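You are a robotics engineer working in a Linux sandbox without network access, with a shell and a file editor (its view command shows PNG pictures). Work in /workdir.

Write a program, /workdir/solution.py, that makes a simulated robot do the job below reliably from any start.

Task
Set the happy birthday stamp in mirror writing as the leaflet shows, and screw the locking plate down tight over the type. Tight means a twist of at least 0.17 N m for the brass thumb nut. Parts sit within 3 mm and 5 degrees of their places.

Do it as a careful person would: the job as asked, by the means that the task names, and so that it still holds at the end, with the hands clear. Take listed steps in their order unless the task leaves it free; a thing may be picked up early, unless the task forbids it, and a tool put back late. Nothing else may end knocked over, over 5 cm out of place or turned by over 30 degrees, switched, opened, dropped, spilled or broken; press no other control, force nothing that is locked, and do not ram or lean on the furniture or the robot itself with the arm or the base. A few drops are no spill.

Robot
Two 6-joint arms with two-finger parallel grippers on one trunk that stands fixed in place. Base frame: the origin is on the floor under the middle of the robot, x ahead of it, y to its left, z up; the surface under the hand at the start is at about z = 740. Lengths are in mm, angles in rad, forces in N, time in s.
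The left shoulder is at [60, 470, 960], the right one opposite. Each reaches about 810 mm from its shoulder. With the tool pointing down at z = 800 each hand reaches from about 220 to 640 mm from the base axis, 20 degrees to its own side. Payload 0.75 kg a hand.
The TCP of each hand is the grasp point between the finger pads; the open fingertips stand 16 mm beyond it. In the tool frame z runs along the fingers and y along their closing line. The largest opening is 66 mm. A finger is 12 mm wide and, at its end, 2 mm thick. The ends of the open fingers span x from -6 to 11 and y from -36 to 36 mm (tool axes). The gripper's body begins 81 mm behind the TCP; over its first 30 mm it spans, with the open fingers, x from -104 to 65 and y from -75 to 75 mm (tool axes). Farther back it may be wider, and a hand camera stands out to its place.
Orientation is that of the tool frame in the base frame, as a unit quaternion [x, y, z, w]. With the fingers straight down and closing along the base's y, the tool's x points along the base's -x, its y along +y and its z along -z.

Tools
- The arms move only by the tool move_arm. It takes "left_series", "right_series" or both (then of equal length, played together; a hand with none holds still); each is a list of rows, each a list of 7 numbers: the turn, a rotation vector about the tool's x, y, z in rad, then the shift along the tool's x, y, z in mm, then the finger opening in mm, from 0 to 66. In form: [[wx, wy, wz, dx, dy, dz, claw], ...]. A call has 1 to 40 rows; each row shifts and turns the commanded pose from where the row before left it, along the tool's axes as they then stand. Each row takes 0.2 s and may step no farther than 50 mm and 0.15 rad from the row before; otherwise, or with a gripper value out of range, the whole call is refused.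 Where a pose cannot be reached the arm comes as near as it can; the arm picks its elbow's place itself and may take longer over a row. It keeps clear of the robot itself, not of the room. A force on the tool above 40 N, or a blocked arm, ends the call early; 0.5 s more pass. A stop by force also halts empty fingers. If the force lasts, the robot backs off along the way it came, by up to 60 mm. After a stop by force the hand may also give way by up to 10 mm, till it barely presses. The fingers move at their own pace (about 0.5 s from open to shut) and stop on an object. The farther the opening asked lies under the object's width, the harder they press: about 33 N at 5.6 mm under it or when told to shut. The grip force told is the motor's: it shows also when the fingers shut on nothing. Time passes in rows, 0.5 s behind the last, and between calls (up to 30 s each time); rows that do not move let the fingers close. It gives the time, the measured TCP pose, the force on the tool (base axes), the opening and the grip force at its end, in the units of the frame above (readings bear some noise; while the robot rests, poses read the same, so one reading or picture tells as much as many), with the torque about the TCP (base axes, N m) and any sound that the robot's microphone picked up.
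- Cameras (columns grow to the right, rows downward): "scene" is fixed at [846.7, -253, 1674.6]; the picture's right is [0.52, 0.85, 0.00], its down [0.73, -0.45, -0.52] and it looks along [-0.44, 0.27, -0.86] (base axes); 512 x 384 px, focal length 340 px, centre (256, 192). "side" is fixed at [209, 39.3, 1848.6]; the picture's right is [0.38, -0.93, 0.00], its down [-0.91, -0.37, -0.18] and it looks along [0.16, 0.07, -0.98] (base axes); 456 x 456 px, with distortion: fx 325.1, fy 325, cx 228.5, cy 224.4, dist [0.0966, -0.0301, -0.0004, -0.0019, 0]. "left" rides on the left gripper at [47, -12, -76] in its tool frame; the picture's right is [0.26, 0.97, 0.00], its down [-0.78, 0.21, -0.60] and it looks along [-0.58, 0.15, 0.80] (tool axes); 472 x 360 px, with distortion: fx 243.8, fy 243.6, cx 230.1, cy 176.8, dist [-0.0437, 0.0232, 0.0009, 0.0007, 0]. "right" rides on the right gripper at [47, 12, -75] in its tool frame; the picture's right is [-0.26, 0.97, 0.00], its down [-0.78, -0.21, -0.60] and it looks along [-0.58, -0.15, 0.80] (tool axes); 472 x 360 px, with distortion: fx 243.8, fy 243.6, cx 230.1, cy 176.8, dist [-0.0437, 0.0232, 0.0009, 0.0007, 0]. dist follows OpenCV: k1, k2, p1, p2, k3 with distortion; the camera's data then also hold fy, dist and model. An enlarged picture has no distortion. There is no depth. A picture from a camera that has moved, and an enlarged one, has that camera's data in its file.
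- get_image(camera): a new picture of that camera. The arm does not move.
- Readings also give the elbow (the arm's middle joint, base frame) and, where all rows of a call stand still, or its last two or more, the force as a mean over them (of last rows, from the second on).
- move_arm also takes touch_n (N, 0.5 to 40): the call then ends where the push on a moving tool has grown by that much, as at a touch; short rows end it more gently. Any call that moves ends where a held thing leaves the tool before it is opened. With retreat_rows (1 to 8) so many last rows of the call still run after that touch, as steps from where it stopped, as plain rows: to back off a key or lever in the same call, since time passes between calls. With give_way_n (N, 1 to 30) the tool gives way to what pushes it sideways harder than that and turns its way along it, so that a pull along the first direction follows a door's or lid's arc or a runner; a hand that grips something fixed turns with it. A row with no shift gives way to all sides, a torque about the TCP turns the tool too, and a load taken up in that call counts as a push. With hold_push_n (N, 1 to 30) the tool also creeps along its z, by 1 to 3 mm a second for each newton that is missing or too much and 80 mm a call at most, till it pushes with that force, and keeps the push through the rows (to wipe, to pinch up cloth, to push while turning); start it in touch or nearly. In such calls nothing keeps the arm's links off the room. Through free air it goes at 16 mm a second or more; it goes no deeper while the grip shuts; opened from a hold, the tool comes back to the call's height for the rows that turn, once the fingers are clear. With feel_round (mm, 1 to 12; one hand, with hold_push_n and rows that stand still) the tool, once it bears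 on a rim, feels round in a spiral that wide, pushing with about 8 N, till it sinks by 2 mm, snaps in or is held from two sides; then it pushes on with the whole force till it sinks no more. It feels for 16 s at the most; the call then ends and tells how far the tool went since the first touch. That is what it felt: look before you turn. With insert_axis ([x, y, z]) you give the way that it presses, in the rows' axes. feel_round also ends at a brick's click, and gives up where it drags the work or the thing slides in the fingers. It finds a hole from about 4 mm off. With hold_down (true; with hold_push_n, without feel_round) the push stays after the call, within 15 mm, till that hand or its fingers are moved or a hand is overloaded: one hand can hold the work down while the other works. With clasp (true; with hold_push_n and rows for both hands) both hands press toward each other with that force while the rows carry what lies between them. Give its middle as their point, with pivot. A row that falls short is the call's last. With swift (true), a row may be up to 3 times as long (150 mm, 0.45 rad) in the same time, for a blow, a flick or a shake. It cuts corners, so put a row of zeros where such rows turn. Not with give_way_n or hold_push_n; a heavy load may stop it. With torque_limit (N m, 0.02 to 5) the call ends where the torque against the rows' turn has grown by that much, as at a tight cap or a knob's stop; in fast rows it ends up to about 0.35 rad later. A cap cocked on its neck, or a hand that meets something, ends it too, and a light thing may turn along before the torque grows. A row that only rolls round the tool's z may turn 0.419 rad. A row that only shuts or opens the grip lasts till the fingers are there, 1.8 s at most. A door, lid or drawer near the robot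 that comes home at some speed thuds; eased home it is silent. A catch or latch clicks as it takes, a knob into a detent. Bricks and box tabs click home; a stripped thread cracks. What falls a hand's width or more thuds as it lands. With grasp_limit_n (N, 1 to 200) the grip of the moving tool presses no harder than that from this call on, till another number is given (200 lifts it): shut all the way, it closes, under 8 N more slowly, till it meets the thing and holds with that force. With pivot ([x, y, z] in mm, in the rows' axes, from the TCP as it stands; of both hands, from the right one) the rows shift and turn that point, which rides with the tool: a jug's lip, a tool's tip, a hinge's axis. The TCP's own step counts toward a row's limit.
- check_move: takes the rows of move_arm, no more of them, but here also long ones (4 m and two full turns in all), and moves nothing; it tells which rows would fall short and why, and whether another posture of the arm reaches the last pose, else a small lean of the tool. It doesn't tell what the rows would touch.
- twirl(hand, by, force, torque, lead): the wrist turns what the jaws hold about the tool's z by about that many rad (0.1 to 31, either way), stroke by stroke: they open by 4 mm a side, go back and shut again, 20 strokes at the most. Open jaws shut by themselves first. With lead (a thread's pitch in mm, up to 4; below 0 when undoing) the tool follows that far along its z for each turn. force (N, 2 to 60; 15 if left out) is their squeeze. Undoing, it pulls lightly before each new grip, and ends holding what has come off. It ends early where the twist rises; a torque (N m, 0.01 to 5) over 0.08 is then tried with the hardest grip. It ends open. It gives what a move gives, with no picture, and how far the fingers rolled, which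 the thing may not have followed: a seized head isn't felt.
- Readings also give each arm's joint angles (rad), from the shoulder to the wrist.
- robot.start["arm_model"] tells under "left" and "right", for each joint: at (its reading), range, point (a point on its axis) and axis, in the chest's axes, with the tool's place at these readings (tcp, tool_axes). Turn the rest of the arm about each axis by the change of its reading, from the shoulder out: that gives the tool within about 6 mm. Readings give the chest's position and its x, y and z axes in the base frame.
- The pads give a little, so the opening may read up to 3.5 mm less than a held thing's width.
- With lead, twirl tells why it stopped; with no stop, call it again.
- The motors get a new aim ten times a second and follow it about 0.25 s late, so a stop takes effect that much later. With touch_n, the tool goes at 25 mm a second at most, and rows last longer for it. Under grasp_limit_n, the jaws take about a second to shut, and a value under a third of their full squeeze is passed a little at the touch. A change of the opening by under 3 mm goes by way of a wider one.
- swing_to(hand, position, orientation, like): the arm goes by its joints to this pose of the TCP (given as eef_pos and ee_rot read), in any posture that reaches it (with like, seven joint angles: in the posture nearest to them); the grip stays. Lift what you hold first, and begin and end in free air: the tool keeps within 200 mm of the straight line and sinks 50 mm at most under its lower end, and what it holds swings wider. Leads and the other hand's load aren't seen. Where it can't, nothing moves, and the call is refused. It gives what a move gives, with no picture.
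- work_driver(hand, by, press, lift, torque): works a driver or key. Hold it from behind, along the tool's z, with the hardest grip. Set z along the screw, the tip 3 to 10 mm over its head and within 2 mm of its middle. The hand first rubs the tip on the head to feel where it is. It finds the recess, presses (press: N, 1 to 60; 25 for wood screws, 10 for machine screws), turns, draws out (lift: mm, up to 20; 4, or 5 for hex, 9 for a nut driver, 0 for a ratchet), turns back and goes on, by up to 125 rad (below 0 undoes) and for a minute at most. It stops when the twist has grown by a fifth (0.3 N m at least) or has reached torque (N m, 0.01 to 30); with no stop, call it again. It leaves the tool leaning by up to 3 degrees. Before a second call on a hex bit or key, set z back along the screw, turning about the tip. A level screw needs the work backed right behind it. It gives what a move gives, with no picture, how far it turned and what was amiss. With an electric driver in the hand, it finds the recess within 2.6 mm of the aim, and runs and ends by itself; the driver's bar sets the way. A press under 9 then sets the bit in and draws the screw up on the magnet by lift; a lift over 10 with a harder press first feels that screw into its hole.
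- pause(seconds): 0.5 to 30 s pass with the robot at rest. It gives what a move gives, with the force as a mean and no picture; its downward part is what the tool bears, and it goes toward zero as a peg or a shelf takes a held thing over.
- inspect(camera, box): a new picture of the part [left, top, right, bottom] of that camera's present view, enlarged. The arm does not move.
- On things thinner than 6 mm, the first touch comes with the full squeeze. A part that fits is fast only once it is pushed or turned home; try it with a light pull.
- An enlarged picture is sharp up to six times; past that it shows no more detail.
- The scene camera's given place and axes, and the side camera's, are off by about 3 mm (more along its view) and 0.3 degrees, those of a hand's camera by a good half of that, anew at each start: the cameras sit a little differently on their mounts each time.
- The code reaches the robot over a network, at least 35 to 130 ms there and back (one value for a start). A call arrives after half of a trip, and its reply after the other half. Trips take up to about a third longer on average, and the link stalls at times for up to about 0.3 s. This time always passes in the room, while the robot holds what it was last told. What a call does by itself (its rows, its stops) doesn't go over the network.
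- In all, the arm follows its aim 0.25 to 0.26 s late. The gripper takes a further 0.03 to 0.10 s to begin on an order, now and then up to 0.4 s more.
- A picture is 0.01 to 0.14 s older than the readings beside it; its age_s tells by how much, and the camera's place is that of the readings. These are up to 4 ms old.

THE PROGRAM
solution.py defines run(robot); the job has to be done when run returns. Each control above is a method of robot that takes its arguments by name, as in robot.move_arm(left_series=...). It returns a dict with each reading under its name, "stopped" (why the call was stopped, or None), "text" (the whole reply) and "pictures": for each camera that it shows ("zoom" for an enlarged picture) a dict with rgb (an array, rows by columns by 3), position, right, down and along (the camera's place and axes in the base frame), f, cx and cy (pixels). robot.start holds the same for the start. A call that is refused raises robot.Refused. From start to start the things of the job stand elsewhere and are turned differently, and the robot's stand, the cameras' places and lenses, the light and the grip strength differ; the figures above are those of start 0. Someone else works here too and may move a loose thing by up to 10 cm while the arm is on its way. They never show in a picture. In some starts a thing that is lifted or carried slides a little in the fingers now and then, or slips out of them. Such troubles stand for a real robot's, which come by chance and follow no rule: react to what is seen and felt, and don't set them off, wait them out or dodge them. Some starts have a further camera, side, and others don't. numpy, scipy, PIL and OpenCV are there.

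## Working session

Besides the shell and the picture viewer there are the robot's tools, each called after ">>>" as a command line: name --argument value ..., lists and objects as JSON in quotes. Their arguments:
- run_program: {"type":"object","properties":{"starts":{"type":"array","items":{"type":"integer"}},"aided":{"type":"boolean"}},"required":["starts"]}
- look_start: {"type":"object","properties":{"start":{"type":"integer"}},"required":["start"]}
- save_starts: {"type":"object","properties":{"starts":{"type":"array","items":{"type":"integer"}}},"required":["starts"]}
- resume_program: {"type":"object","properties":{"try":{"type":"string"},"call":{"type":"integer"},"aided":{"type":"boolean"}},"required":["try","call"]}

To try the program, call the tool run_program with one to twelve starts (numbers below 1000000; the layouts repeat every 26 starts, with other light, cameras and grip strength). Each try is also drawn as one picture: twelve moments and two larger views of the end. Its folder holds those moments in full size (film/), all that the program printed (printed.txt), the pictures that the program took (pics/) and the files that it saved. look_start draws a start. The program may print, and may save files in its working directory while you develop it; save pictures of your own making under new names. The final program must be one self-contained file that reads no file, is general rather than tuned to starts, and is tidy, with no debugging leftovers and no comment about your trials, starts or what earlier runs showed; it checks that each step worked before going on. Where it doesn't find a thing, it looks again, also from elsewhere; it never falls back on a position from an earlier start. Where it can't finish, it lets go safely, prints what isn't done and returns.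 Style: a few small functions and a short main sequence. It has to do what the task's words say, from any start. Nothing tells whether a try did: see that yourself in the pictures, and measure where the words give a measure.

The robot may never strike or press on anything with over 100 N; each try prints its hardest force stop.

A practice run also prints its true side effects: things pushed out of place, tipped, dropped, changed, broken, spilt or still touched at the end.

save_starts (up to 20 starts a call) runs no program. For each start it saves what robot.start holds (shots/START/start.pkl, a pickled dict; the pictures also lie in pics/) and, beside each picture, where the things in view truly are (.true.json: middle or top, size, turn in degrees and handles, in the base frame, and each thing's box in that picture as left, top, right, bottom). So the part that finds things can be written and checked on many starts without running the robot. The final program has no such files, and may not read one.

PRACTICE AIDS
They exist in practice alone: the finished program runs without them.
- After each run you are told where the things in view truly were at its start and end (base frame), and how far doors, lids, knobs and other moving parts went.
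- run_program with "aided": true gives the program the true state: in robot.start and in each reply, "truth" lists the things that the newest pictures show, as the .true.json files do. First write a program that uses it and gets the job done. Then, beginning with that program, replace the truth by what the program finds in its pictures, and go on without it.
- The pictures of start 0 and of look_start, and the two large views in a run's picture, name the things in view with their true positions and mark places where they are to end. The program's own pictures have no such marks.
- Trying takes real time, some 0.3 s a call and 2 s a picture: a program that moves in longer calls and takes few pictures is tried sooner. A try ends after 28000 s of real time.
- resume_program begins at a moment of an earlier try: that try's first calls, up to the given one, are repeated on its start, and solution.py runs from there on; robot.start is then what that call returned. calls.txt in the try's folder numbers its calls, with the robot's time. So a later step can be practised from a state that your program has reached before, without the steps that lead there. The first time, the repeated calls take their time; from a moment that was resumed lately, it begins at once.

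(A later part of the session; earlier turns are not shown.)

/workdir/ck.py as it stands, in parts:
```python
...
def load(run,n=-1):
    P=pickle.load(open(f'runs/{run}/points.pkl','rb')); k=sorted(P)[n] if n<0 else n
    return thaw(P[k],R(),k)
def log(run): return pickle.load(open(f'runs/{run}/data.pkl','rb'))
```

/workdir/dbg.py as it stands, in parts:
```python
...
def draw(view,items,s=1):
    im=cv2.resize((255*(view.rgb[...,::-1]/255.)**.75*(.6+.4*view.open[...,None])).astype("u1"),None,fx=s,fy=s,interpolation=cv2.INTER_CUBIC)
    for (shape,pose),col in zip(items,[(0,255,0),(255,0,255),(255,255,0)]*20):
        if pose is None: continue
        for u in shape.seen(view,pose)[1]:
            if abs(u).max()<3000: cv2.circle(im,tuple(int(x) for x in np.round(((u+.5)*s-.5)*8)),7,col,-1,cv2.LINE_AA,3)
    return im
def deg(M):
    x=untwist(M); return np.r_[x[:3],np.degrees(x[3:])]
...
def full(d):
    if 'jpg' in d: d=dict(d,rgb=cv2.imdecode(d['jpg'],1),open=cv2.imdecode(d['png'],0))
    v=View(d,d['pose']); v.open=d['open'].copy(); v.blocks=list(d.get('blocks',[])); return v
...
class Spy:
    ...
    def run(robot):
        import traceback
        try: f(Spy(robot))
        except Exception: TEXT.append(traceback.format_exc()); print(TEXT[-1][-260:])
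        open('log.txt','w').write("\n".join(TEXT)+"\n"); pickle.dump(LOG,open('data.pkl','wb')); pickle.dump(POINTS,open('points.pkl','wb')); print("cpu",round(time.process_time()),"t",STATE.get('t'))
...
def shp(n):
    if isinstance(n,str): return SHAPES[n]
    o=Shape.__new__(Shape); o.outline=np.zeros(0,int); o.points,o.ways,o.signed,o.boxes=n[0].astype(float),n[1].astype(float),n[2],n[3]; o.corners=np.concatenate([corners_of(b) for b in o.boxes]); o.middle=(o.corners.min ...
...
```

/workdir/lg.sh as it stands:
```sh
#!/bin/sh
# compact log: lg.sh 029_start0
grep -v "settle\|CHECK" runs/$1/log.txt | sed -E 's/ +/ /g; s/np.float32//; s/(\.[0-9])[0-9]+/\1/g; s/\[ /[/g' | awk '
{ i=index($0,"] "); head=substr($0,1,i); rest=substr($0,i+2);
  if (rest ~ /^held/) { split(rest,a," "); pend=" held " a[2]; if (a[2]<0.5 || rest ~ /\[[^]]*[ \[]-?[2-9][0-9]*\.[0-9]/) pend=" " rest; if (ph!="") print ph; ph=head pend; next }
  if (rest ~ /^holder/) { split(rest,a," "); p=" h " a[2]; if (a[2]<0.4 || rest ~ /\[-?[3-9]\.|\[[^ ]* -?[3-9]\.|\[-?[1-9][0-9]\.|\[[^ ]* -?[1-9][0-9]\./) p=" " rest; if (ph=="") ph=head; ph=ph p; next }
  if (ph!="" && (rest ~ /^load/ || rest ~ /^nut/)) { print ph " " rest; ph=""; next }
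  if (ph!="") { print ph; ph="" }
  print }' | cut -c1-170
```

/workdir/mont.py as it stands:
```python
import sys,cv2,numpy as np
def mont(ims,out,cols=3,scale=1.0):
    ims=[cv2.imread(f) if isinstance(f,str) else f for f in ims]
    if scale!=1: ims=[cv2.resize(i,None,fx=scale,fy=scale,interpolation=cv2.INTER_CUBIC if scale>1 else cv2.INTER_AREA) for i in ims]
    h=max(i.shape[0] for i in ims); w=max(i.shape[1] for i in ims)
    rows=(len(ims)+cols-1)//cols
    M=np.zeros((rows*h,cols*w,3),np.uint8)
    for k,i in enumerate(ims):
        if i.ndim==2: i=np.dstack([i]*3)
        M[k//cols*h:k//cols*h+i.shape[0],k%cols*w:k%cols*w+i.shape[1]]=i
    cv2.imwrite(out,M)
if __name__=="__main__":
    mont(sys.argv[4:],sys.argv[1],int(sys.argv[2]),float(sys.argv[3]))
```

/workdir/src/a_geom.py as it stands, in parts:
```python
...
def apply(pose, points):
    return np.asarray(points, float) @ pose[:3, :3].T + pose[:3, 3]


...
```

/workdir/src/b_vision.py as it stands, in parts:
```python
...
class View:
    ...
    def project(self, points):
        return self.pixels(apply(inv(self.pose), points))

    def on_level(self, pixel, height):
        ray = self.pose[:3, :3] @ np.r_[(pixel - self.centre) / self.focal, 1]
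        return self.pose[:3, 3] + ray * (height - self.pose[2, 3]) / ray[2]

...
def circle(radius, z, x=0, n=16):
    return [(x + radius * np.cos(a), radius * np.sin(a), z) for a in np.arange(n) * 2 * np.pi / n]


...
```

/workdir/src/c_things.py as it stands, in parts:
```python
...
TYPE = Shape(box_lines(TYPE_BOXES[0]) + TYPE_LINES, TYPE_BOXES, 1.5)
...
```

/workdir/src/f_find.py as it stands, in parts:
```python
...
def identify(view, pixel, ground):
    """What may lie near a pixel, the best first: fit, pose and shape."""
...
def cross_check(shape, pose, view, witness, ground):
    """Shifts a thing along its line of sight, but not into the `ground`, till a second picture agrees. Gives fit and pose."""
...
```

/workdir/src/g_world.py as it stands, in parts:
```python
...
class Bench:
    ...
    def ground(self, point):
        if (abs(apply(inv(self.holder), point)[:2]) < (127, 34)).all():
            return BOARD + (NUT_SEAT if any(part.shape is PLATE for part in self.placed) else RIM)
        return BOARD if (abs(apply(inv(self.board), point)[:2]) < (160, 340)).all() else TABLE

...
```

```bash
cd /workdir && cat src/b_vision.py src/f_find.py ck.py
```

```text
# ---------------------------------------------------------------- pictures and wire models

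TONES = np.array([[0.33, 0.34, 0.33], [1, -1, 0], [0.35, 0.35, -0.7]], "f4")
FINGER = [[(x, y, z) for x, z, inner, outer in part for y in (inner, outer)] for part in (
    [(-4.5, 16.5, 0, 3), (8.3, 15, 0, 3), (26, -47, 6, 21), (-14, -60, 5, 21)],
    [(22, -45, 7, 21), (30, -52, 8, 23), (34, -60, 9, 23), (30, -68, 9, 23), (-14, -68, 8, 23), (-14, -50, 7, 21)])]


def camera_pose(picture):
    axes = np.array([picture[k] for k in ("right", "down", "along")], float).T
    left, _, right = np.linalg.svd(axes)
    return frame(left @ right, picture["position"])


def zoom_box(picture, pose, point, zoom):
    """The part of a camera's picture that shows a point enlarged."""
    size, local = np.array(picture["rgb"].shape[1::-1]), apply(inv(pose), point)
    half = size / np.clip(zoom, 1, 6) / 2
    middle = np.clip([picture["cx"], picture["cy"]] + picture["f"] * local[:2] / local[2], half, size - half)
    return [round(v) for v in np.r_[middle - half, middle + half]]


def sample(image, pixels, how=cv2.INTER_LINEAR):
    shape = pixels.shape[:-1]
    grid = pixels.reshape(shape[0], -1, 2).astype("f4")
    return cv2.remap(image, grid, None, how).reshape(shape + image.shape[2:])


class View:
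    """An undistorted picture, its camera's pose, its gradients and where nothing blocks the sight."""

    def __init__(self, picture, pose):
        self.rgb, self.pose, self.focal = picture["rgb"], pose, picture["f"]
        self.centre = np.array([picture["cx"], picture["cy"]])
        self.size = np.array(self.rgb.shape[1::-1])
        tone = self.rgb.astype("f4") @ TONES.T
        level = cv2.GaussianBlur(tone[..., 0], (0, 0), 3)[..., None] + 12
        self.gx, self.gy = (cv2.Scharr(tone, -1, *d, scale=1 / 32) / level for d in ((1, 0), (0, 1)))
        self.open = np.pad(np.ones(self.size[::-1] - 6, "u1"), 3)
        self.fields, self.blocks = {}, []

    def pixels(self, local):
        return self.centre + self.focal * local[..., :2] / np.maximum(local[..., 2:], 1)

    def project(self, points):
        return self.pixels(apply(inv(self.pose), points))

    def on_level(self, pixel, height):
        ray = self.pose[:3, :3] @ np.r_[(pixel - self.centre) / self.focal, 1]
        return self.pose[:3, 3] + ray * (height - self.pose[2, 3]) / ray[2]

    def clear(self, pixels):
        return sample(self.open, pixels[:, None], cv2.INTER_NEAREST)[:, 0] > 0

    def hide(self, points, hidden=True):
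        cv2.fillConvexPoly(self.open, cv2.convexHull(self.project(points).astype("i4")), int(not hidden))

    def cover(self, shape, pose, margin):
        """Masks a thing."""
        for box in shape.boxes:
            self.hide(apply(pose, corners_of(box + [[-margin], [margin]])))
        self.fields = {}

    def from_above(self, middle, half, scale):
        """The picture redrawn square to the table, round a point, at `scale` pixels a millimetre."""
        size, pose = int(2 * half * scale), frame(np.diag([1.0, -1, -1]), self.pose[:3, 3])
        local = apply(inv(pose), middle)
        focal, centre = scale * local[2], size / 2 - scale * local[:2]
        rays = np.dstack([*np.meshgrid(np.arange(size) - centre[0], np.arange(size) - centre[1]), np.full((size, size), focal)])
        pixels = self.pixels(rays @ pose[:3, :3] @ self.pose[:3, :3])
        view = View({"rgb": sample(self.rgb, pixels), "f": focal, "cx": centre[0], "cy": centre[1]}, pose)
        view.open &= sample(self.open, pixels, cv2.INTER_NEAREST)
        return view

    def spots(self, scale):
        """Pixels with sharp edges of several directions round them; `scale` is in pixels a millimetre."""
        xx, xy, yy = (self.gx ** 2).sum(2), (self.gx * self.gy).sum(2), (self.gy ** 2).sum(2)
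        sharp = np.maximum((xx + yy) ** 0.5 - cv2.GaussianBlur((xx + yy) ** 0.5, (0, 0), 2.5), 0)
        weight = self.open * sharp ** 2 / (sharp ** 2 + 0.012 ** 2) / (xx + yy + 1e-9)
        xx, xy, yy = (cv2.GaussianBlur(weight * t, (0, 0), 6.5 * scale) for t in (xx, xy, yy))
        corner = (xx + yy) / 2 - np.hypot((xx - yy) / 2, xy)
        peaks = np.argwhere((corner == cv2.dilate(corner, np.ones((2 * int(8 * scale) + 1,) * 2))) & (corner > 0.045))
        return peaks[np.argsort(-corner[tuple(peaks.T)]), ::-1]

    def field(self, blur, border):
        """How near each pixel is to an edge of each of twelve directions."""
        if (blur, border) not in self.fields:
            a, b = (self.gx ** 2 - self.gy ** 2).sum(2), 2 * (self.gx * self.gy).sum(2)
            strength, angle = np.hypot(a, b) ** 0.5, np.arctan2(b, a) / 2
            grid = np.dstack(np.meshgrid(*map(np.arange, self.size)))
            step = np.dstack([np.cos(angle), np.sin(angle)])
            ridge = (strength >= sample(strength, grid + step)) & (strength >= sample(strength, grid - step))
            edge = ridge * self.open * strength ** 2 / (strength ** 2 + 0.02 ** 2)
            block = np.ones((2 * int(blur / 1.5) + 1,) * 2)
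            layers = [edge * np.maximum(np.cos(2 * angle - k * np.pi / 6), 0) ** 3 for k in range(12)]
            layers = np.array([cv2.GaussianBlur(cv2.dilate(e.astype("f4"), block), (0, 0), blur / 2) for e in layers])
            self.fields[blur, border] = np.pad(layers - layers.mean(0), ((0,), (border,), (border,)))
        return self.fields[blur, border]


class Shape:
    """Points on a thing's edges, and the boxes that hide them.

    Signed edges are brighter on their left. On a round thing, the upright lines show only as its outline.
    """

    def __init__(self, lines, boxes, step, signed=(), is_round=False):
        points, ways, flags = [], [], []
        for i, (a, b) in enumerate(np.array([*lines, *signed], float)):
            n = max(1, round(norm((b - a) / step)))
            points += list(a + np.outer((np.arange(n) + 0.5) / n, b - a))
            ways += [(b - a) / norm(b - a)] * n
            flags += [i >= len(lines)] * n
        self.points, self.ways, self.signed = np.array(points), np.array(ways), np.array(flags)
        self.outline = np.flatnonzero(is_round & (self.ways[:, 2] > 0.9))
        self.boxes = np.array(boxes, float) + [[0.12], [-0.12]]
        self.corners = np.concatenate([corners_of(box) for box in boxes])
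        self.middle = (self.corners.min(0) + self.corners.max(0)) / 2

    def seen(self, view, pose):
        """The visible points: index, pixel, direction in the picture, place before the camera."""
        relative = inv(view.pose) @ pose
        hidden = np.zeros(len(self.points), bool)
        for place, boxes in [(pose, self.boxes), *view.blocks]:
            points = apply(inv(place) @ pose, self.points)
            cuts = (boxes[:, :, None] - points) / (apply(inv(place), view.pose[:3, 3]) - points + 1e-6)
            hidden |= (cuts.max(1).min(-1) > np.maximum(cuts.min(1).max(-1), 0)).any(0)
        outward = self.points[self.outline, :2]
        sight = inv(relative)[:2, 3] - outward
        hidden[self.outline] |= abs((sight * outward).sum(1)) > 0.135 * norm(sight, axis=1) * norm(outward, axis=1)
        local = apply(relative, self.points)
        pixels = view.pixels(local)
        along = view.pixels(local + 0.1 * self.ways @ relative[:3, :3].T) - pixels
        length = norm(along, axis=1)
        k = np.flatnonzero(~hidden & (local[:, 2] > 20) & (length * local[:, 2] > 0.025 * view.focal))
        return k, pixels[k], along[k] / length[k, None], local[k]


def corners_of(box):
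    return np.array(list(itertools.product(*zip(*box))), float)


def box_lines(box):
    corners = corners_of(box)
    return [(corners[i], corners[i | bit]) for i in range(8) for bit in (1, 2, 4) if not i & bit]


def loop(corners):
    return list(zip(corners, [*corners[1:], corners[0]]))


def rectangle(x0, x1, y0, y1, z):
    return loop([(x0, y0, z), (x1, y0, z), (x1, y1, z), (x0, y1, z)])


def circle(radius, z, x=0, n=16):
    return [(x + radius * np.cos(a), radius * np.sin(a), z) for a in np.arange(n) * 2 * np.pi / n]


def nearest_edges(view, pixels, along, reach, signed):
    """For each model point: the normal, the distance along it to a fitting edge, and that edge's quality."""
    normal, steps = along[:, ::-1] * [-1, 1], np.arange(-reach - 1, reach + 1.01, 0.5)
    grid = (pixels[:, None, None] + normal[:, None, None] * steps[:, None, None]
            + along[:, None, None] * np.array([[-2.0], [0], [2]]))
    gx, gy = (sum(np.moveaxis(sample(g, grid), 2, 0)) / 3 for g in (view.gx, view.gy))
    nx, ny = normal[:, 0, None, None], normal[:, 1, None, None]
    across = gx * nx + gy * ny
    strength = norm(across, axis=2) * ~(signed[:, None] & (across[..., 0] > 0))
    middle = strength[:, 1:-1]
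    quality = np.maximum(middle - 2 * norm(gx * ny - gy * nx, axis=2)[:, 1:-1], 0)
    quality = quality / (quality + 0.02) * (middle >= strength[:, :-2]) * (middle > strength[:, 2:])
    quality *= sample(view.open, grid[:, 1:-1, 1], cv2.INTER_NEAREST)
    i, j = np.arange(len(pixels)), np.argmax(quality * np.exp(-0.5 * (steps[1:-1] / (0.6 * reach)) ** 2), 1)
    a, b, c = strength[i, j], strength[i, j + 1], strength[i, j + 2]
    return normal, steps[j + 1] + np.clip(0.25 * (a - c) / np.minimum(a - 2 * b + c, -1e-6), -0.5, 0.5), quality[i, j]


def measure(shape, view, pose, reach):
    k, pixels, along, local = shape.seen(view, pose)
    clear = view.clear(pixels) if len(k) else []
    if not any(clear):
        return np.zeros((0, 6)), np.zeros(0), np.zeros(0), k[:0]
    k, local = k[clear], local[clear]
    normal, gap, quality = nearest_edges(view, pixels[clear], along[clear], reach, shape.signed[k])
    slope = np.c_[normal, -(normal * local[:, :2]).sum(1) / local[:, 2]] * view.focal / local[:, 2:]
    slope = slope @ view.pose[:3, :3].T @ pose[:3, :3]
    return np.c_[slope, np.cross(shape.points[k], slope)], gap, quality, k


def fit(shape, view, pose, spread=(20, 20, 20, 0.2, 0.2, 0.2), reaches=(6, 4, 3, 2, 2), axes=np.eye(3)):
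    """Draws the model onto the picture's edges, free by `spread` along and about `axes`. Gives the fit (0 to 1) and pose."""
    root = np.kron(np.eye(2), axes.T @ pose[:3, :3]) / np.array(spread)[:, None]
    first, prior = pose, root.T @ root
    for reach in reaches:
        slopes, gaps, quality, _ = measure(shape, view, pose, reach)
        pull, step = prior @ untwist(inv(first) @ pose), np.zeros(6)
        for _ in range(3):
            weighted = slopes.T * quality / (1 + ((gaps - slopes @ step) / (0.35 * reach)) ** 2) * 2 / reach ** 2
            step = np.linalg.solve(weighted @ slopes + prior, weighted @ gaps - pull)
        pose = pose @ twist(step)
    hits = quality * np.exp(-0.5 * ((gaps - slopes @ step) / (0.4 * reaches[-1])) ** 2)
    return hits.sum() / max(len(hits), min(len(shape.points) / 8, 90)), pose


def support(shape, view, pose):
    """The share of a model's edges that the picture shows, with most weight on the side where it shows fewest."""
    k, pixels, along, _ = shape.seen(view, pose)
    if len(k) < 20:
        return 0
    normal, gaps, quality = nearest_edges(view, pixels, along, 2, shape.signed[k])
    outward = normal * np.sign((normal * (pixels - view.project(apply(pose, shape.middle)))).sum(1))[:, None]
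    sides = np.maximum(outward @ np.array(circle(1, 0, n=12))[:, :2].T, 0) ** 2
    shares = quality * np.exp(-0.5 * (gaps / 0.8) ** 2) @ sides / (np.where(view.clear(pixels), 1, 0.6) @ sides + 0.01 * len(k))
    return (shares.min() + np.median(shares)) / 2 * (sides.mean(0).min() > 0.03)


def evidence(shape, view, pose):
    """How much the picture speaks for a pose: edges that it shows count for it, missing ones against."""
    _, gaps, quality, _ = measure(shape, view, pose, 2)
    return (quality * np.exp(-0.5 * (gaps / 0.9) ** 2) - 0.3).sum()


def layers(along):
    return np.round(np.arctan2(along[:, 1], along[:, 0]) * 12 / np.pi + 6).astype(int) % 12


def glide(shape, view, poses, length, width, step, keep):
    """Shifts the model at each pose within its plane, lengthwise and sideways, and gives the best distinct poses."""
    grid = np.mgrid[-length:length + 0.1:step, -width:width + 0.1:step].reshape(2, -1).T
    field, found, kept = view.field(3, 1), [], []
    for pose in poses:
        k, _, along, local = shape.seen(view, pose)
        pixels = view.pixels(local.astype("f4") + (grid @ pose[:3, :2].T @ view.pose[:3, :3]).astype("f4")[:, None])
        column, row = np.moveaxis(np.clip(pixels + 1.5, 0, view.size + 1).astype(int), -1, 0)
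        scores = field[layers(along), row, column].sum(1)
        found += [(scores[i], pose @ shift(*grid[i], 0)) for i in np.argsort(-scores)[:40]]
    for _, pose in sorted(found, key=lambda f: -f[0]):
        if len(kept) < keep and all(norm(pose[:3, 3] - other[:3, 3]) > 2.2 * step for other in kept):
            kept.append(pose)
    return kept


def search(shape, view, poses, reach, blur, keep):
    """Slides the model at each pose over the picture, by up to `reach` pixels, and gives the best poses."""
    stride = max(1, int(blur / 1.4))
    reach = stride * int(np.ceil(reach / stride))
    field = view.field(blur, 2 * reach + 1)
    windows = np.lib.stride_tricks.sliding_window_view(field, (2 * reach + 1,) * 2, (1, 2))[..., ::stride, ::stride]
    found = []
    for pose in poses:
        k, pixels, along, local = shape.seen(view, pose)
        near = ((pixels > -reach) & (pixels < view.size + reach - 1)).all(1)
        if near.sum() < 10:
            continue
        column, row = np.round(pixels[near]).astype(int).T + reach + 1
        scores = windows[layers(along[near]), row, column].sum(0) / len(k)
        middle = local[near].mean(0)
        slide = np.array(np.unravel_index(scores.argmax(), scores.shape))[::-1] * stride - reach
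        found.append((scores.max(), shift(*view.pose[:3, :2] @ slide * middle[2] / view.focal) @ pose))
    return [pose for _, pose in sorted(found, key=lambda f: -f[0])[:keep]]


def best(results):
    return max(results, key=lambda result: result[0], default=(0, None))


# ---------------------------------------------------------------- finding and reading the small parts

def turns(tilts, span, step):
    return [rot(Z * yaw) @ rot(rad(tilt)) for tilt in tilts for yaw in rad(np.arange(0, span, step))]


ATTITUDES = [  # the likeliest first: shape, orientations, how firmly these are known
    (TYPE, turns([0 * X], 180, 10), 0.02), (NUT, turns([0 * X, 180 * X], 1, 1), 0.02), (TYPE, turns([90 * Y, 98 * X], 360, 10), 0.02),
    (NUT, turns([90 * X], 360, 10), 0.02), (NUT, turns([k * X for k in (25, 50, 70, 120, 150)], 360, 20), 0.2),
    (TYPE, turns([k * axis for k in (25, 50, 72) for axis in (X, Y)], 360, 12), 0.2),
    (TYPE, turns([k * axis for k in (115, 135, 157) for axis in (X, Y)], 360, 12) + turns([180 * X], 180, 10), 0.2)]


def sharpened(image):
    return cv2.GaussianBlur(image, (0, 0), 1) - 0.8 * cv2.GaussianBlur(image, (0, 0), 7)


def glyph_image(name):
    image = np.zeros((201, 201), "u1")
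    cv2.polylines(image, [np.round(np.array(line) * 15 + 100).astype("i4") for line in STROKES[name]], False, 255, 23)
    return sharpened(cv2.resize(image, (67, 67), interpolation=cv2.INTER_AREA).astype("f4"))[4:-4, 4:-4]


GLYPHS = {name: glyph_image(name) for name in STROKES}


def read_glyph(view, pose, names=STROKES):
    """How surely a type's face is read (0 to 1), its name, and its pose turned so that the glyph is upright."""
    steps, sight = np.arange(-34, 35) / 5.06, apply(inv(pose), view.pose[:3, 3]) - 33 * Z
    pixels = view.project(apply(pose, np.dstack([*np.meshgrid(steps, steps), np.full((69, 69), 32.5)])))
    if sight[2] < 0.35 * norm(sight) or view.clear(pixels.reshape(-1, 2)).mean() < 0.9:
        return 0, None, pose
    face, found = np.log(sample(view.rgb, pixels) + np.float32(10)), []
    for name in names:
        ink = sharpened(face @ np.float32(INKS.get(name, (-0.3, -0.3, -0.3))))
        found += [(cv2.matchTemplate(np.rot90(ink, k).copy(), GLYPHS[name], cv2.TM_CCOEFF_NORMED).max(), name, k)
                  for k in range(2 if name in SYMMETRIC else 4)]
    score, name, k = max(found)
    return score, name, pose @ spin(Z * k * np.pi / 2)


def leans(pose):
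    return 0.2 < abs(pose[2, 2]) < 0.98


def likeness(shape, view, pose):
    """How surely a picture shows a type or nut at a pose. A face that can be read counts as much as clear edges."""
    score = support(shape, view, pose)
    if shape is TYPE and score > 0.15 and read_glyph(view, pose)[0] > 0.62:
        return max(score, 0.4 + score / 2)
    return score + 0.05 * (shape is NUT and pose[2, 2] < -0.9)


def identify(view, pixel, ground):
    """What may lie near a pixel, the best first: fit, pose and shape."""
    found, scale = [], view.focal / apply(inv(view.pose), view.on_level(pixel, ground))[2]
    for shape, orientations, firm in ATTITUDES:
        heights = [ground - ((shape.corners - shape.middle) @ turn[2]).min() for turn in orientations]
        poses = [frame(turn, view.on_level(pixel, height)) @ shift(*-shape.middle) for turn, height in zip(orientations, heights)]
        for pose in search(shape, view, poses, 8 * round(18 * scale / 8), max(3, round(scale * 1.2)), 3):
            pose = fit(shape, view, pose, (8, 8, 6, firm, firm, 0.2))[1]
            found.append((likeness(shape, view, pose) - firm / 4, pose, shape))
        if best(found)[0] > 0.52 and firm < 0.1:
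            break
    return sorted(found, key=lambda f: -f[0])


def cross_check(shape, pose, view, witness, ground):
    """Shifts a thing along its line of sight, but not into the `ground`, till a second picture agrees. Gives fit and pose."""
    ray = view.pose[:3, 3] - pose[:3, 3]
    poses = [shift(*ray / ray[2] * up) @ pose for up in range(-24, 41, 2)]
    poses = [pose for pose in poses if all(corner[2] > ground(corner) - 7 for corner in apply(pose, shape.corners))]
    found = []
    for pose in search(shape, witness, poses, 6, 3, 2):
        for picture in (witness, view, witness):
            pose = fit(shape, picture, pose, (1.5, 1.5, 1.5, 0.06, 0.06, 0.06), (4, 3, 2))[1]
        pose = fit(shape, view, pose, (1, 1, 1, 0.02, 0.02, 0.02), (3, 2))[1]
        scores = [likeness(shape, p, fit(shape, p, pose, (1, 1, 1, 0.01, 0.01, 0.01), (3, 2))[1]) for p in (view, witness)]
        found.append(((min(scores) + np.mean(scores)) / 2, pose))
    return best(found)
from solution import *
import glob
class R:
    class Refused(Exception): pass
def load(run,n=-1):
    P=pickle.load(open(f'runs/{run}/points.pkl','rb')); k=sorted(P)[n] if n<0 else n
    return thaw(P[k],R(),k)
def log(run): return pickle.load(open(f'runs/{run}/data.pkl','rb'))
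```

```bash
cd /workdir && sed -n 1,40p runs/035_start5/log.txt | cut -c1-200 | grep -v seek | head -20; cat > an50.py <<'E'
import sys; from ck import *
from mont import mont
def crops(run,idx,pt,r=70,s=2):
    L=log(run); ims=[]
    for i in idx:
        l=L[i]; v=full(l[1]); u=v.project(np.array(pt,float))
        if (u>0).all() and (u<v.size).all():
            im=draw(v,[(shp(n),p) for n,p in l[2]],1); cv2.circle(im,tuple(int(x) for x in u),40,(255,0,0),1); cv2.putText(im,f'{run[4:]} {i} {l[0]}',(4,16),0,.55,(0,0,255),2); ims.append(im)
    return ims
if __name__=='__main__':
    ims=crops('035_start5',range(12,38),(507,328,756))+crops('035_start8',range(73,79),(345,31,756))
    mont(ims,'v/a.png',3,1.3)
E
python an50.py
```

```text
[4 t62 c17] resync 40 [ -0.34  10.85 -24.64   1.63  19.6    0.85]
[12 t109 c36] cal [408.19 -11.97 749.     0.     0.   -90.23] [0.33 0.2  0.46 0.33 0.28 0.25] 12
[17 t134 c47] resync 40 [ -2.25 -15.9   29.03   0.45 -14.11  -1.7 ]
[20 t156 c55] resync 40 [  0.81 -10.89  23.19   0.74 -12.26   1.19]
[36 t249 c89] doubt [503. 333. 768.]
[36 t256 c93]   witness 0.20 T157 0.20 T98 0.26 T178 0.23 T90 0.20 T53 0.19 T3 [503. 333. 759.]
[38 t256 c93] survey 19 plate[539, -12, 759]0 I[273, -400, 759]1 T[467, -337, 769]1 B[581, -183, 766]1 H[544, -278, 765]1 Y[332, -296, 765]1 A[330, -234, 766]1 Y[291, -112, 767]0 flower[331, -135, 766
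[38 t256 c93] CHECKPOINT 93
[38 t256 c93] plan P [486. -94. 760.] right 1.16 True tilt 0.26 273
[39 t266 c96]   hover 0.62 [-1.83 -1.43  3.01 -0.32 -0.41 -0.39]
[39 t268 c97]   settle [ 2.29 -0.6  -1.04]
[39 t272 c101]   held 0.51 [ 0.14 -0.32  2.24 -0.14 -0.81 -0.32] 14.00
[40 t277 c103]   held 0.46 [ 0.52 -0.21 -0.36  0.01 -0.52 -0.25] 14.00
[40 t277 c103]   holder 0.67 [-0.36 -0.04 -0.67  0.01  0.03 -0.02]
[40 t277 c103]    load [ 1.41 -0.83 44.65 -0.06 -0.65  0.03]
[41 t280 c105]   held 0.45 [-0.35  0.01  0.09 -0.12  0.5   0.03] 14.00
[41 t280 c105]   holder 0.62 [-0.04 -0.1   0.27  0.1  -0.13 -0.11]
[41 t280 c105]    load [-1.55 -0.85  8.24 -0.19  0.53  0.49]
[42 t284 c107]   held 0.50 [-0.06  0.05  0.11 -0.05 -0.06  0.02] 14.00
[42 t284 c107]   holder 0.63 [ 2.07  0.23  0.04  0.13 -0.14  0.09]
```

View /workdir/v/a.png

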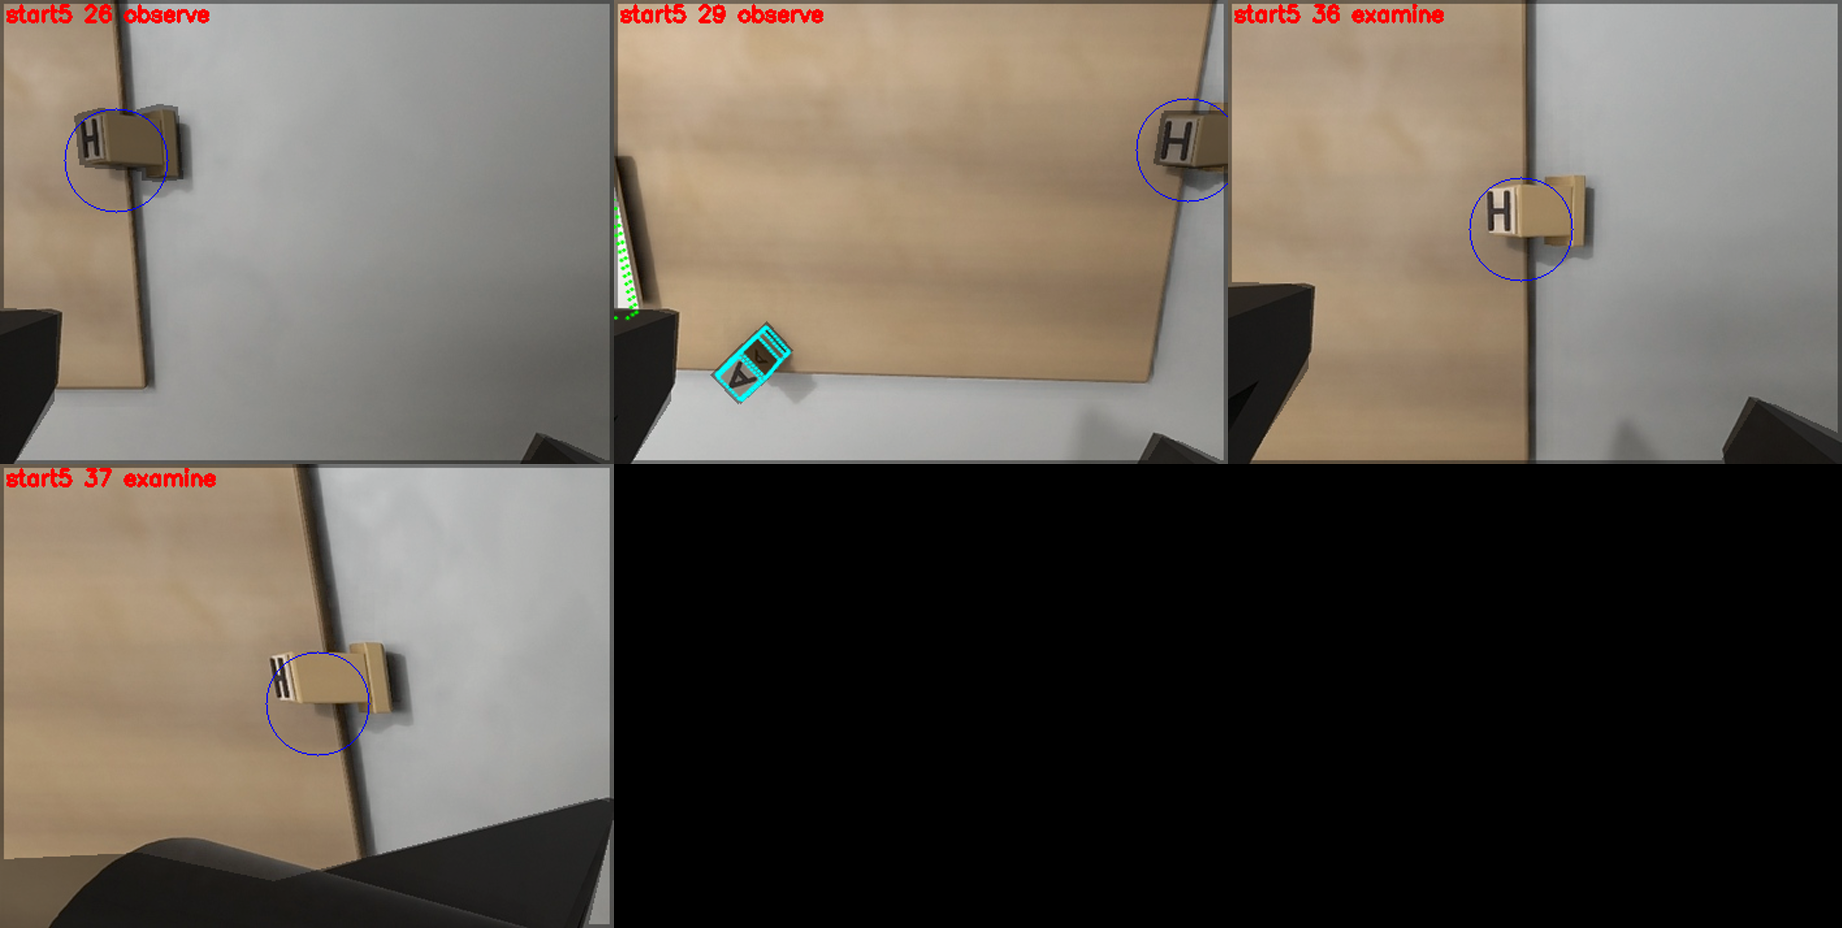

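```bash
cd /workdir && cat > an51.py <<'E'
from ck import *
from mont import mont
b=load('035_start5',93); L=log('035_start5')
v,w=full(L[36][1]),full(L[37][1])
print(deg(b.board))
pt=np.array([503,333,768.]); pix=v.project(pt); point=v.on_level(pix,759)
print(b.ground(point))
found=identify(v,pix,b.ground(point))
ims=[]
for s,p,h in found[:8]:
    c,q=cross_check(h,p,v,w,b.ground)
    print(round(s,2),h is TYPE,np.degrees(np.arccos(p[2,2])).round(),apply(p,h.middle).round(),'->',round(c,2), q is not None and apply(q,h.middle).round())
    ims.append(draw(v,[(h,p)]))
found=identify(w,w.project(pt),b.ground(point))
for s,p,h in found[:4]:
    c,q=cross_check(h,p,w,v,b.ground)
    print(round(s,2),h is TYPE,np.degrees(np.arccos(p[2,2])).round(),apply(p,h.middle).round(),'->',round(c,2))
    ims.append(draw(w,[(h,p)]))
mont([i[80:260,160:360] for i in ims],'v/a.png',6,1.5)
E
python an51.py
```

```text
[438.06 -11.17 749.     0.     0.    -0.05]
740
0.66 True 49.0 [501. 333. 752.] -> 0.32 [499. 333. 754.]
0.58 True 156.0 [501. 329. 756.] -> 0.21 [499. 331. 763.]
0.39 True 98.0 [502. 334. 755.] -> 0.19 [499. 335. 754.]
0.39 True 179.0 [501. 337. 754.] -> 0.27 [499. 336. 761.]
0.35 True 52.0 [501. 333. 754.] -> 0.24 [498. 336. 758.]
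0.34 True 90.0 [501. 336. 748.] -> 0.23 [499. 336. 748.]
0.33 True 1.0 [502. 335. 761.] -> 0.2 [499. 333. 766.]
0.32 True 160.0 [501. 333. 758.] -> 0.16 [499. 335. 755.]
0.61 True 158.0 [499. 335. 758.] -> 0.22
0.52 True 71.0 [499. 334. 752.] -> 0.31
0.52 True 71.0 [499. 334. 752.] -> 0.31
0.51 True 134.0 [499. 329. 759.] -> 0.24
```

View /workdir/v/a.png

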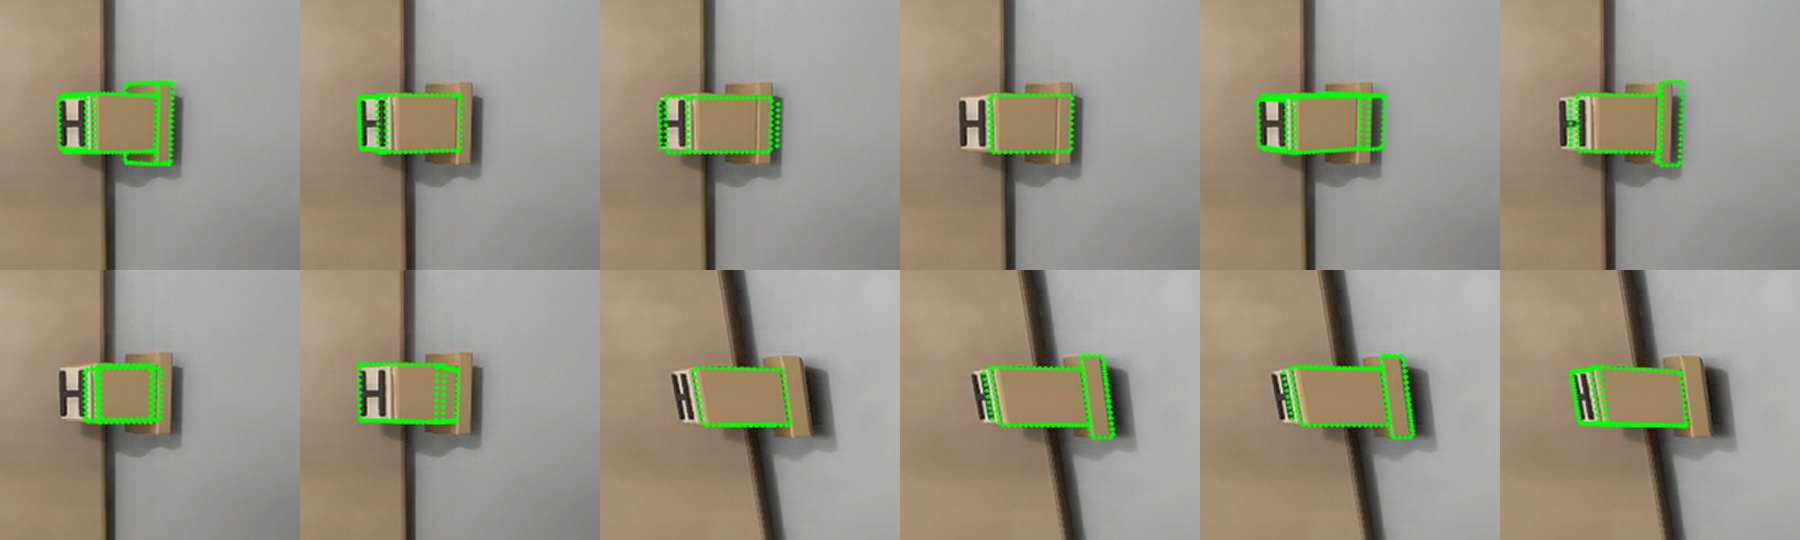

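```bash
cd /workdir && grep -h -B4 -A1 "GONE" runs/03[25]_start*/log.txt runs/03[01]_start*/log.txt | sed -E 's/ +/ /g' | cut -c1-190; grep -c "left the tool" runs/03[0125]_start*/log.txt; ./lg.sh 035_start4 | sed -n '/plan nut \[358/,/stud right/p' | cut -c1-150 | grep -v "witness \[" | head -40
```

```text
[55 t296 c127] hover 0.69 [ 1.52 0.39 -1.34 0.48 -0.15 0.24]
[55 t298 c128] settle [ 2.09 -0.57 0.91]
[55 t302 c132] held 0.56 [ 0.42 -0.04 0.98 -0.09 0.54 0.21] 14.10
[56 t305 c133] stopped stopped in row 13 (left hand): the held thing left the tool; the commanded pose is now the measured one
[56 t306 c135] GONE 0.10
[56 t306 c135] CHECKPOINT 135
--
[37 t235 c86] hover 0.74 [ 1.64 1.12 0.08 0.4 -0.75 0.59]
[37 t237 c87] settle [ 0.85 -0.4 1.72]
[37 t240 c90] held 0.71 [ 0.82 0.49 -0.14 -0.08 -0.17 0.31] 13.70
[38 t243 c91] stopped stopped in row 12 (left hand): the held thing left the tool; the commanded pose is now the measured one
[38 t244 c93] GONE 0.30
[38 t244 c93] CHECKPOINT 93
--
[121 t676 c348] CHECKPOINT 348
[121 t676 c348] plan I [ 640. -141. 764.] right 8.62 True tilt 30.44 250
[122 t679 c350] hover 0.61 [-2.18 1.03 0.5 0.15 -0.35 -2.28]
[122 t681 c351] settle [-0.17 -0.32 -0.3 ]
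[122 t684 c354] GONE 0.00
[123 t684 c354] plan I [ 638. -142. 765.] right 8.19 True tilt 30.79 250
--
[120 t650 c318] hover 0.61 [-1.77 2.11 7.55 -0.09 -0.27 1.62]
[120 t652 c319] settle [-0.61 0.5 1.52]
[120 t655 c322] held 0.52 [ 0.47 0.37 0.57 -0.38 -0.86 -0.22] 13.90
[121 t658 c323] stopped stopped in row 9 (right hand): the held thing left the tool; the commanded pose is now the measured one
[121 t659 c325] GONE 0.10
[121 t659 c325] CHECKPOINT 325
--
[142 t812 c405] settle [ 1.62 -0.27 1.5 ]
[142 t815 c409] held 0.52 [ 0.35 0.1 -1.68 0.23 -0.45 0.21] 13.80
[143 t815 c409] rest 0 0.04
[143 t818 c410] stopped stopped in row 9 (right hand): the held thing left the tool; the commanded pose is now the measured one
[143 t819 c412] GONE 0.00
[143 t819 c412] look round visit
--
[72 t413 c177] hover 0.67 [-0.39 -0.84 0.31 -0.11 1.11 -0.14]
[72 t415 c178] settle [-2.27 0.65 -1.9 ]
[72 t419 c182] held 0.60 [ 0.25 0.14 -1.53 0.49 -0.37 0.16] 13.90
[73 t419 c182] rest 0 0.13
[73 t425 c184] GONE 0.00
[73 t425 c184] look round visit
--
[83 t434 c208] settle [2.81 2.85 2.14]
[83 t436 c209] settle [2.73 2. 2.59]
[83 t440 c213] held 0.72 [-0.33 -0.29 -0.69 -0.13 -0.05 0.01] 14.00
[84 t442 c214] stopped stopped in row 8 (right hand): the held thing left the tool; the commanded pose is now the measured one
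[84 t443 c216] GONE 0.20
[84 t443 c216] look round visit
--
[280 t1564 c747] settle [-0.07 -0.52 -2.66]
[280 t1565 c748] settle [-0.3 -0.27 -2.21]
[280 t1568 c751] held 0.72 [ 0.68 -0.37 -3.99 0.16 -12.97 0.02] 58.40
[281 t1570 c752] stopped stopped in row 5 (left hand): the held thing left the tool; the commanded pose is now the measured one
[281 t1571 c754] GONE 0.00
[281 t1571 c754] GAVEUP the plate would not go into its place
--
[242 t1310 c674] settle [ 0.37 -2.1 -3.85]
[242 t1311 c675] settle [-0.13 -1.99 -3.08]
[242 t1316 c679] held 0.72 [-4.62 -0.42 -1.85 0.25 24.93 -0.15] 58.30
[243 t1318 c680] stopped stopped in row 6 (right hand): the held thing left the tool; the commanded pose is now the measured one
[243 t1319 c682] GONE 0.00
[244 t1324 c684] locate plate 0.32 [ 649.27 -104.7 757.21 -0.06 -0.25 -9.83]
runs/030_start0/log.txt:1
runs/030_start1/log.txt:0
runs/030_start12/log.txt:1
runs/030_start15/log.txt:0
runs/030_start19/log.txt:0
runs/030_start7/log.txt:0
runs/031_start1/log.txt:0
runs/031_start12/log.txt:0
runs/031_start15/log.txt:0
runs/031_start7/log.txt:1
runs/032_start10/log.txt:2
runs/032_start13/log.txt:2
runs/032_start14/log.txt:0
runs/032_start17/log.txt:2
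runs/032_start2/log.txt:3
runs/032_start3/log.txt:0
runs/032_start4/log.txt:1
runs/032_start6/log.txt:0
runs/032_start7/log.txt:1
runs/032_start8/log.txt:1
runs/035_start11/log.txt:0
runs/035_start13/log.txt:0
runs/035_start14/log.txt:1
runs/035_start16/log.txt:0
runs/035_start2/log.txt:2
runs/035_start4/log.txt:1
runs/035_start5/log.txt:0
runs/035_start7/log.txt:0
runs/035_start8/log.txt:0
runs/035_start9/log.txt:0
[191 t1181 c580] plan nut [358. 53. 754.] left 0.0 True tilt 0.2 40
[192 t1190 c583] hover 0.6 [-0.1 0.7 1.3 1.5 0.1 -0.8]
[192 t1195 c587] held 0.6
[193 t1199 c589] held 0.7 h 0.6 load [4.2 2.2 22.7 -0.1 0.0 -1.0]
[194 t1203 c591] held 0.6 h 0.5 load [2.7 1.2 4.6 0.1 -0.1 -0.2]
[195 t1207 c593] held 0.6 holder 0.4 [-4.3 8.6 0.0 -0.3 0.0 0.1] load [3.4 -10.0 -8.4 -0.3 0.9 -0.1]
[196 t1210 c596] held 0.6 h 0.4 load [4.4 -0.9 3.5 0.6 0.1 -0.2 ]
[197 t1212 c598] held 0.6 h 0.4 load [2.0 0.1 3.5 0.6 -0.0 -0.2]
[198 t1217 c600] held 0.7 holder 0.3 [-0.3 0.1 -0.1 -0.0 -0.0 -0.1 ] load [-0.3 0.3 -4.1 0.3 0.4 -0.3]
[199 t1223 c603] holder 0.3 [3.9 -11.1 0.0 -0. -0.0 -0.7 ] nut 0.5 [-114.3 1.0 27.0 0.1 0.7 0.0] [0.3 -0.0 22.4]
[200 t1229 c608] holder 0.3 [3.1 -11.5 -0.1 0.0 -0.3 -1.0] nut 0.6 [-115.3 0.4 25.9 0.6 -0.4 0. ] [-1.9 0.1 18.8]
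[201 t1237 c610] stopped stopped in row 4 (left hand): the torque grew by the amount asked; the commanded pose is now the measured one
[201 t1238 c611] stroke -2.6 28.8 -0.0
[201 t1239 c613] holder 0.2 [2.6 -16.9 -0.2 -0.0 -0.3 -3.8 ] nut 0.6 [-115.7 1.0 26.1 -0.0 -0.7 0. ] [0.4 -2.6 19.1]
[202 t1247 c615] stopped stopped in row 7 (left hand): the torque grew by the amount asked; the commanded pose is now the measured one
[202 t1248 c616] stroke -1.4 22.9 0.0
[202 t1254 c618] holder 0.1 [-2.1 3.7 -0.2 0.0 -0.0 5.9] nut 0.6 [-116.8 -3.7 27.5 0.2 0.0 0. ] [-4.1 4.2 20.1]
[203 t1260 c623] holder 0.1 [0.0 0.1 0.1 0.0 0.1 0.1] nut 0.6 [-117.8 -4.1 27.1 -0.2 0.5 0. ] [0.1 -0.5 19.6]
[204 t1267 c625] stroke 2.7 23.5 0.0
[204 t1270 c627] holder 0.1 [6.0 22.0 0.1 -0.0 0.1 9.2] nut 0.1 [-115.1 7.7 23.4 -0.0 -0.1 -0. ] [7.4 -7. 24.2]
[205 t1274 c630] holder 0.1 [-4.1 22.0 0.1 -0.0 0.2 8.0] nut 0.0 [-111.8 -0.3 27.1 -0.0 -0.0 -0. ] [0.5 1.2 37.9]
[206 t1278 c633] holder 0.1 [-5.3 22.8 0.2 -0.1 0.2 8.8] nut 0.0 [-113.7 5.1 26.3 0.0 0.0 -0. ] [0.8 -4.8 38.7]
[207 t1282 c636] holder 0.1 [-4.9 22.5 0.0 -0.1 0.1 9.3] nut 0.0 [-111.8 -0.0 27.5 0. 0.0 0. ] [1.5 -1.2 35.9]
[208 t1294 c642] holder 0.1 [-9.7 19.1 0.8 -0.1 -0.0 6.1]
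[210 t1298 c644] locate holder 0.6 [502.0 15.4 749.7 -0.5 -0.9 -79.3]
[210 t1307 c646] holder 0.6 [-3.5 -0.9 0.2 -0.0 -0.2 0.3]
[211 t1307 c646] has nut 0.1 [0. -1.1 3.1 0.0 0.3 -0. ]
[211 t1307 c646] look round visit
[212 t1310 c648] look round visit
[213 t1316 c650] look round visit
[214 t1322 c652] look round visit
[215 t1333 c654] look round visit
[216 t1343 c656] look round visit
[217 t1350 c658] look round comb
[217 t1362 c662] witness 0.4 N2 0.4 N177 [499. 112. 759.]
[219 t1400 c664] resync 40 [0.9 -16.3 33.2 3.5 -8.9 -0.0]
[221 t1404 c669] plan nut [504. 118. 783.] left 0.3 True tilt 1.8 260
[222 t1443 c672] hover 0.6 [1.8 -2.1 -1.2 -2.1 -0.0 -0.1]
[222 t1448 c676] held 0.7 [-0.5 0.4 -2.1 -0.8 -0.4 0. ] 23.9
[223 t1452 c678] held 0.6 h 0.6 load [-0.9 -1.1 23.0 0.1 0.1 -0.0]
```

```bash
cd /workdir && python - <<'E'
from ck import *
from mont import mont
ims=[]
for run,idx in (('035_start8',(81,82)),('035_start5',(134,135)),('035_start4',(217,218))):
    L=log(run)
    for i in idx:
        l=L[i]; im=cv2.imdecode(l[1]['jpg'],1)[...,::-1].copy(); cv2.putText(im,f'{run[4:]} {i} {l[0]}',(4,16),0,.55,(0,0,255),2); ims.append(im)
mont(ims,'v/a.png',3,1.3)
E
grep -n "GONE" -A30 runs/032_start4/log.txt | grep -v "witness \[" | sed -E 's/ +/ /g' | cut -c1-140 | tail -32
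```

```text
36-[46 t284 c117] held 0.58 [-0.88 -0.3 -2.08 0.35 0.8 0.99] 13.90
37-[47 t291 c119] held 0.51 [-0.54 -0.48 -1.07 -0.62 0. -0.2 ] 13.90
38-[47 t291 c119] holder 0.74 [-0.14 -1.07 -1.85 -0.13 0.22 -0.2 ]
39-[47 t291 c119] load [ 2.34 1.6 44.68 -0.69 -0.08 -0.02]
40-[48 t293 c121] held 0.54 [ 0.01 -0.07 0.03 -0.04 0.03 -0.07] 13.90
41-[48 t293 c121] holder 0.75 [ 0.83 0.35 1.72 0.1 -0.04 0.09]
42-[48 t293 c121] load [ 1.28 1.39 13.58 0.37 -0.53 -0.34]
43-[49 t295 c123] held 0.56 [ 0.05 -0.06 -0.02 -0.06 -0.13 -0.14] 13.90
44-[49 t295 c123] holder 0.76 [ 0.3 0.52 0.55 -0.16 0.02 0.01]
--
250:[122 t684 c354] GONE 0.00
251-[123 t684 c354] plan I [ 638. -142. 765.] right 8.19 True tilt 30.79 250
252-[123 t686 c355] resync [ 1.54 25.31 -36.16 -16.18 21.73 16.53]
253-[124 t686 c357] hover 0.12 [ -4.75 0.27 -10.09 -0.76 0.59 -0.68]
254-[125 t686 c357] plan None [ 414. -345. 751.] right 15.94 False tilt 47.97 175
255-[126 t700 c359] hover 0.63 [-1.75 -1.7 2.14 0.49 0.88 -0.15]
256-[126 t700 c359] look round visit
257-[127 t705 c361] look round visit
258-[128 t712 c363] look round visit
259-[129 t719 c365] look round visit
260-[130 t722 c367] look round visit
261-[131 t729 c369] look round visit
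262-[132 t732 c371] look round comb
264-[132 t743 c376] witness 0.22 N93 0.23 T89 [454. 152. 759.]
265-[132 t743 c376] witness 0.22 N93 [483. 152. 759.]
268-[132 t743 c376] witness 0.20 T93 0.21 T179 [454. 122. 759.]
269-[132 t743 c376] witness 0.20 N92 [484. 122. 759.]
271-[132 t743 c376] witness 0.18 T2 [425. 93. 759.]
272-[132 t743 c376] witness 0.43 T90 0.31 T1 0.22 T96 0.32 T6 0.21 T100 0.20 T6 [454. 93. 759.]
275-[132 t743 c376] witness 0.26 T173 0.32 T165 0.32 T165 0.45 T90 0.30 N67 0.24 N118 [454. 64. 759.]
278-[132 t743 c376] witness 0.17 T163 0.17 T162 0.17 N121 0.18 T20 0.13 T23 [454. 34. 759.]
280-[134 t777 c377] resync [-14.3 -1.13 -7.17 3.4 0.87 -22.02]
```

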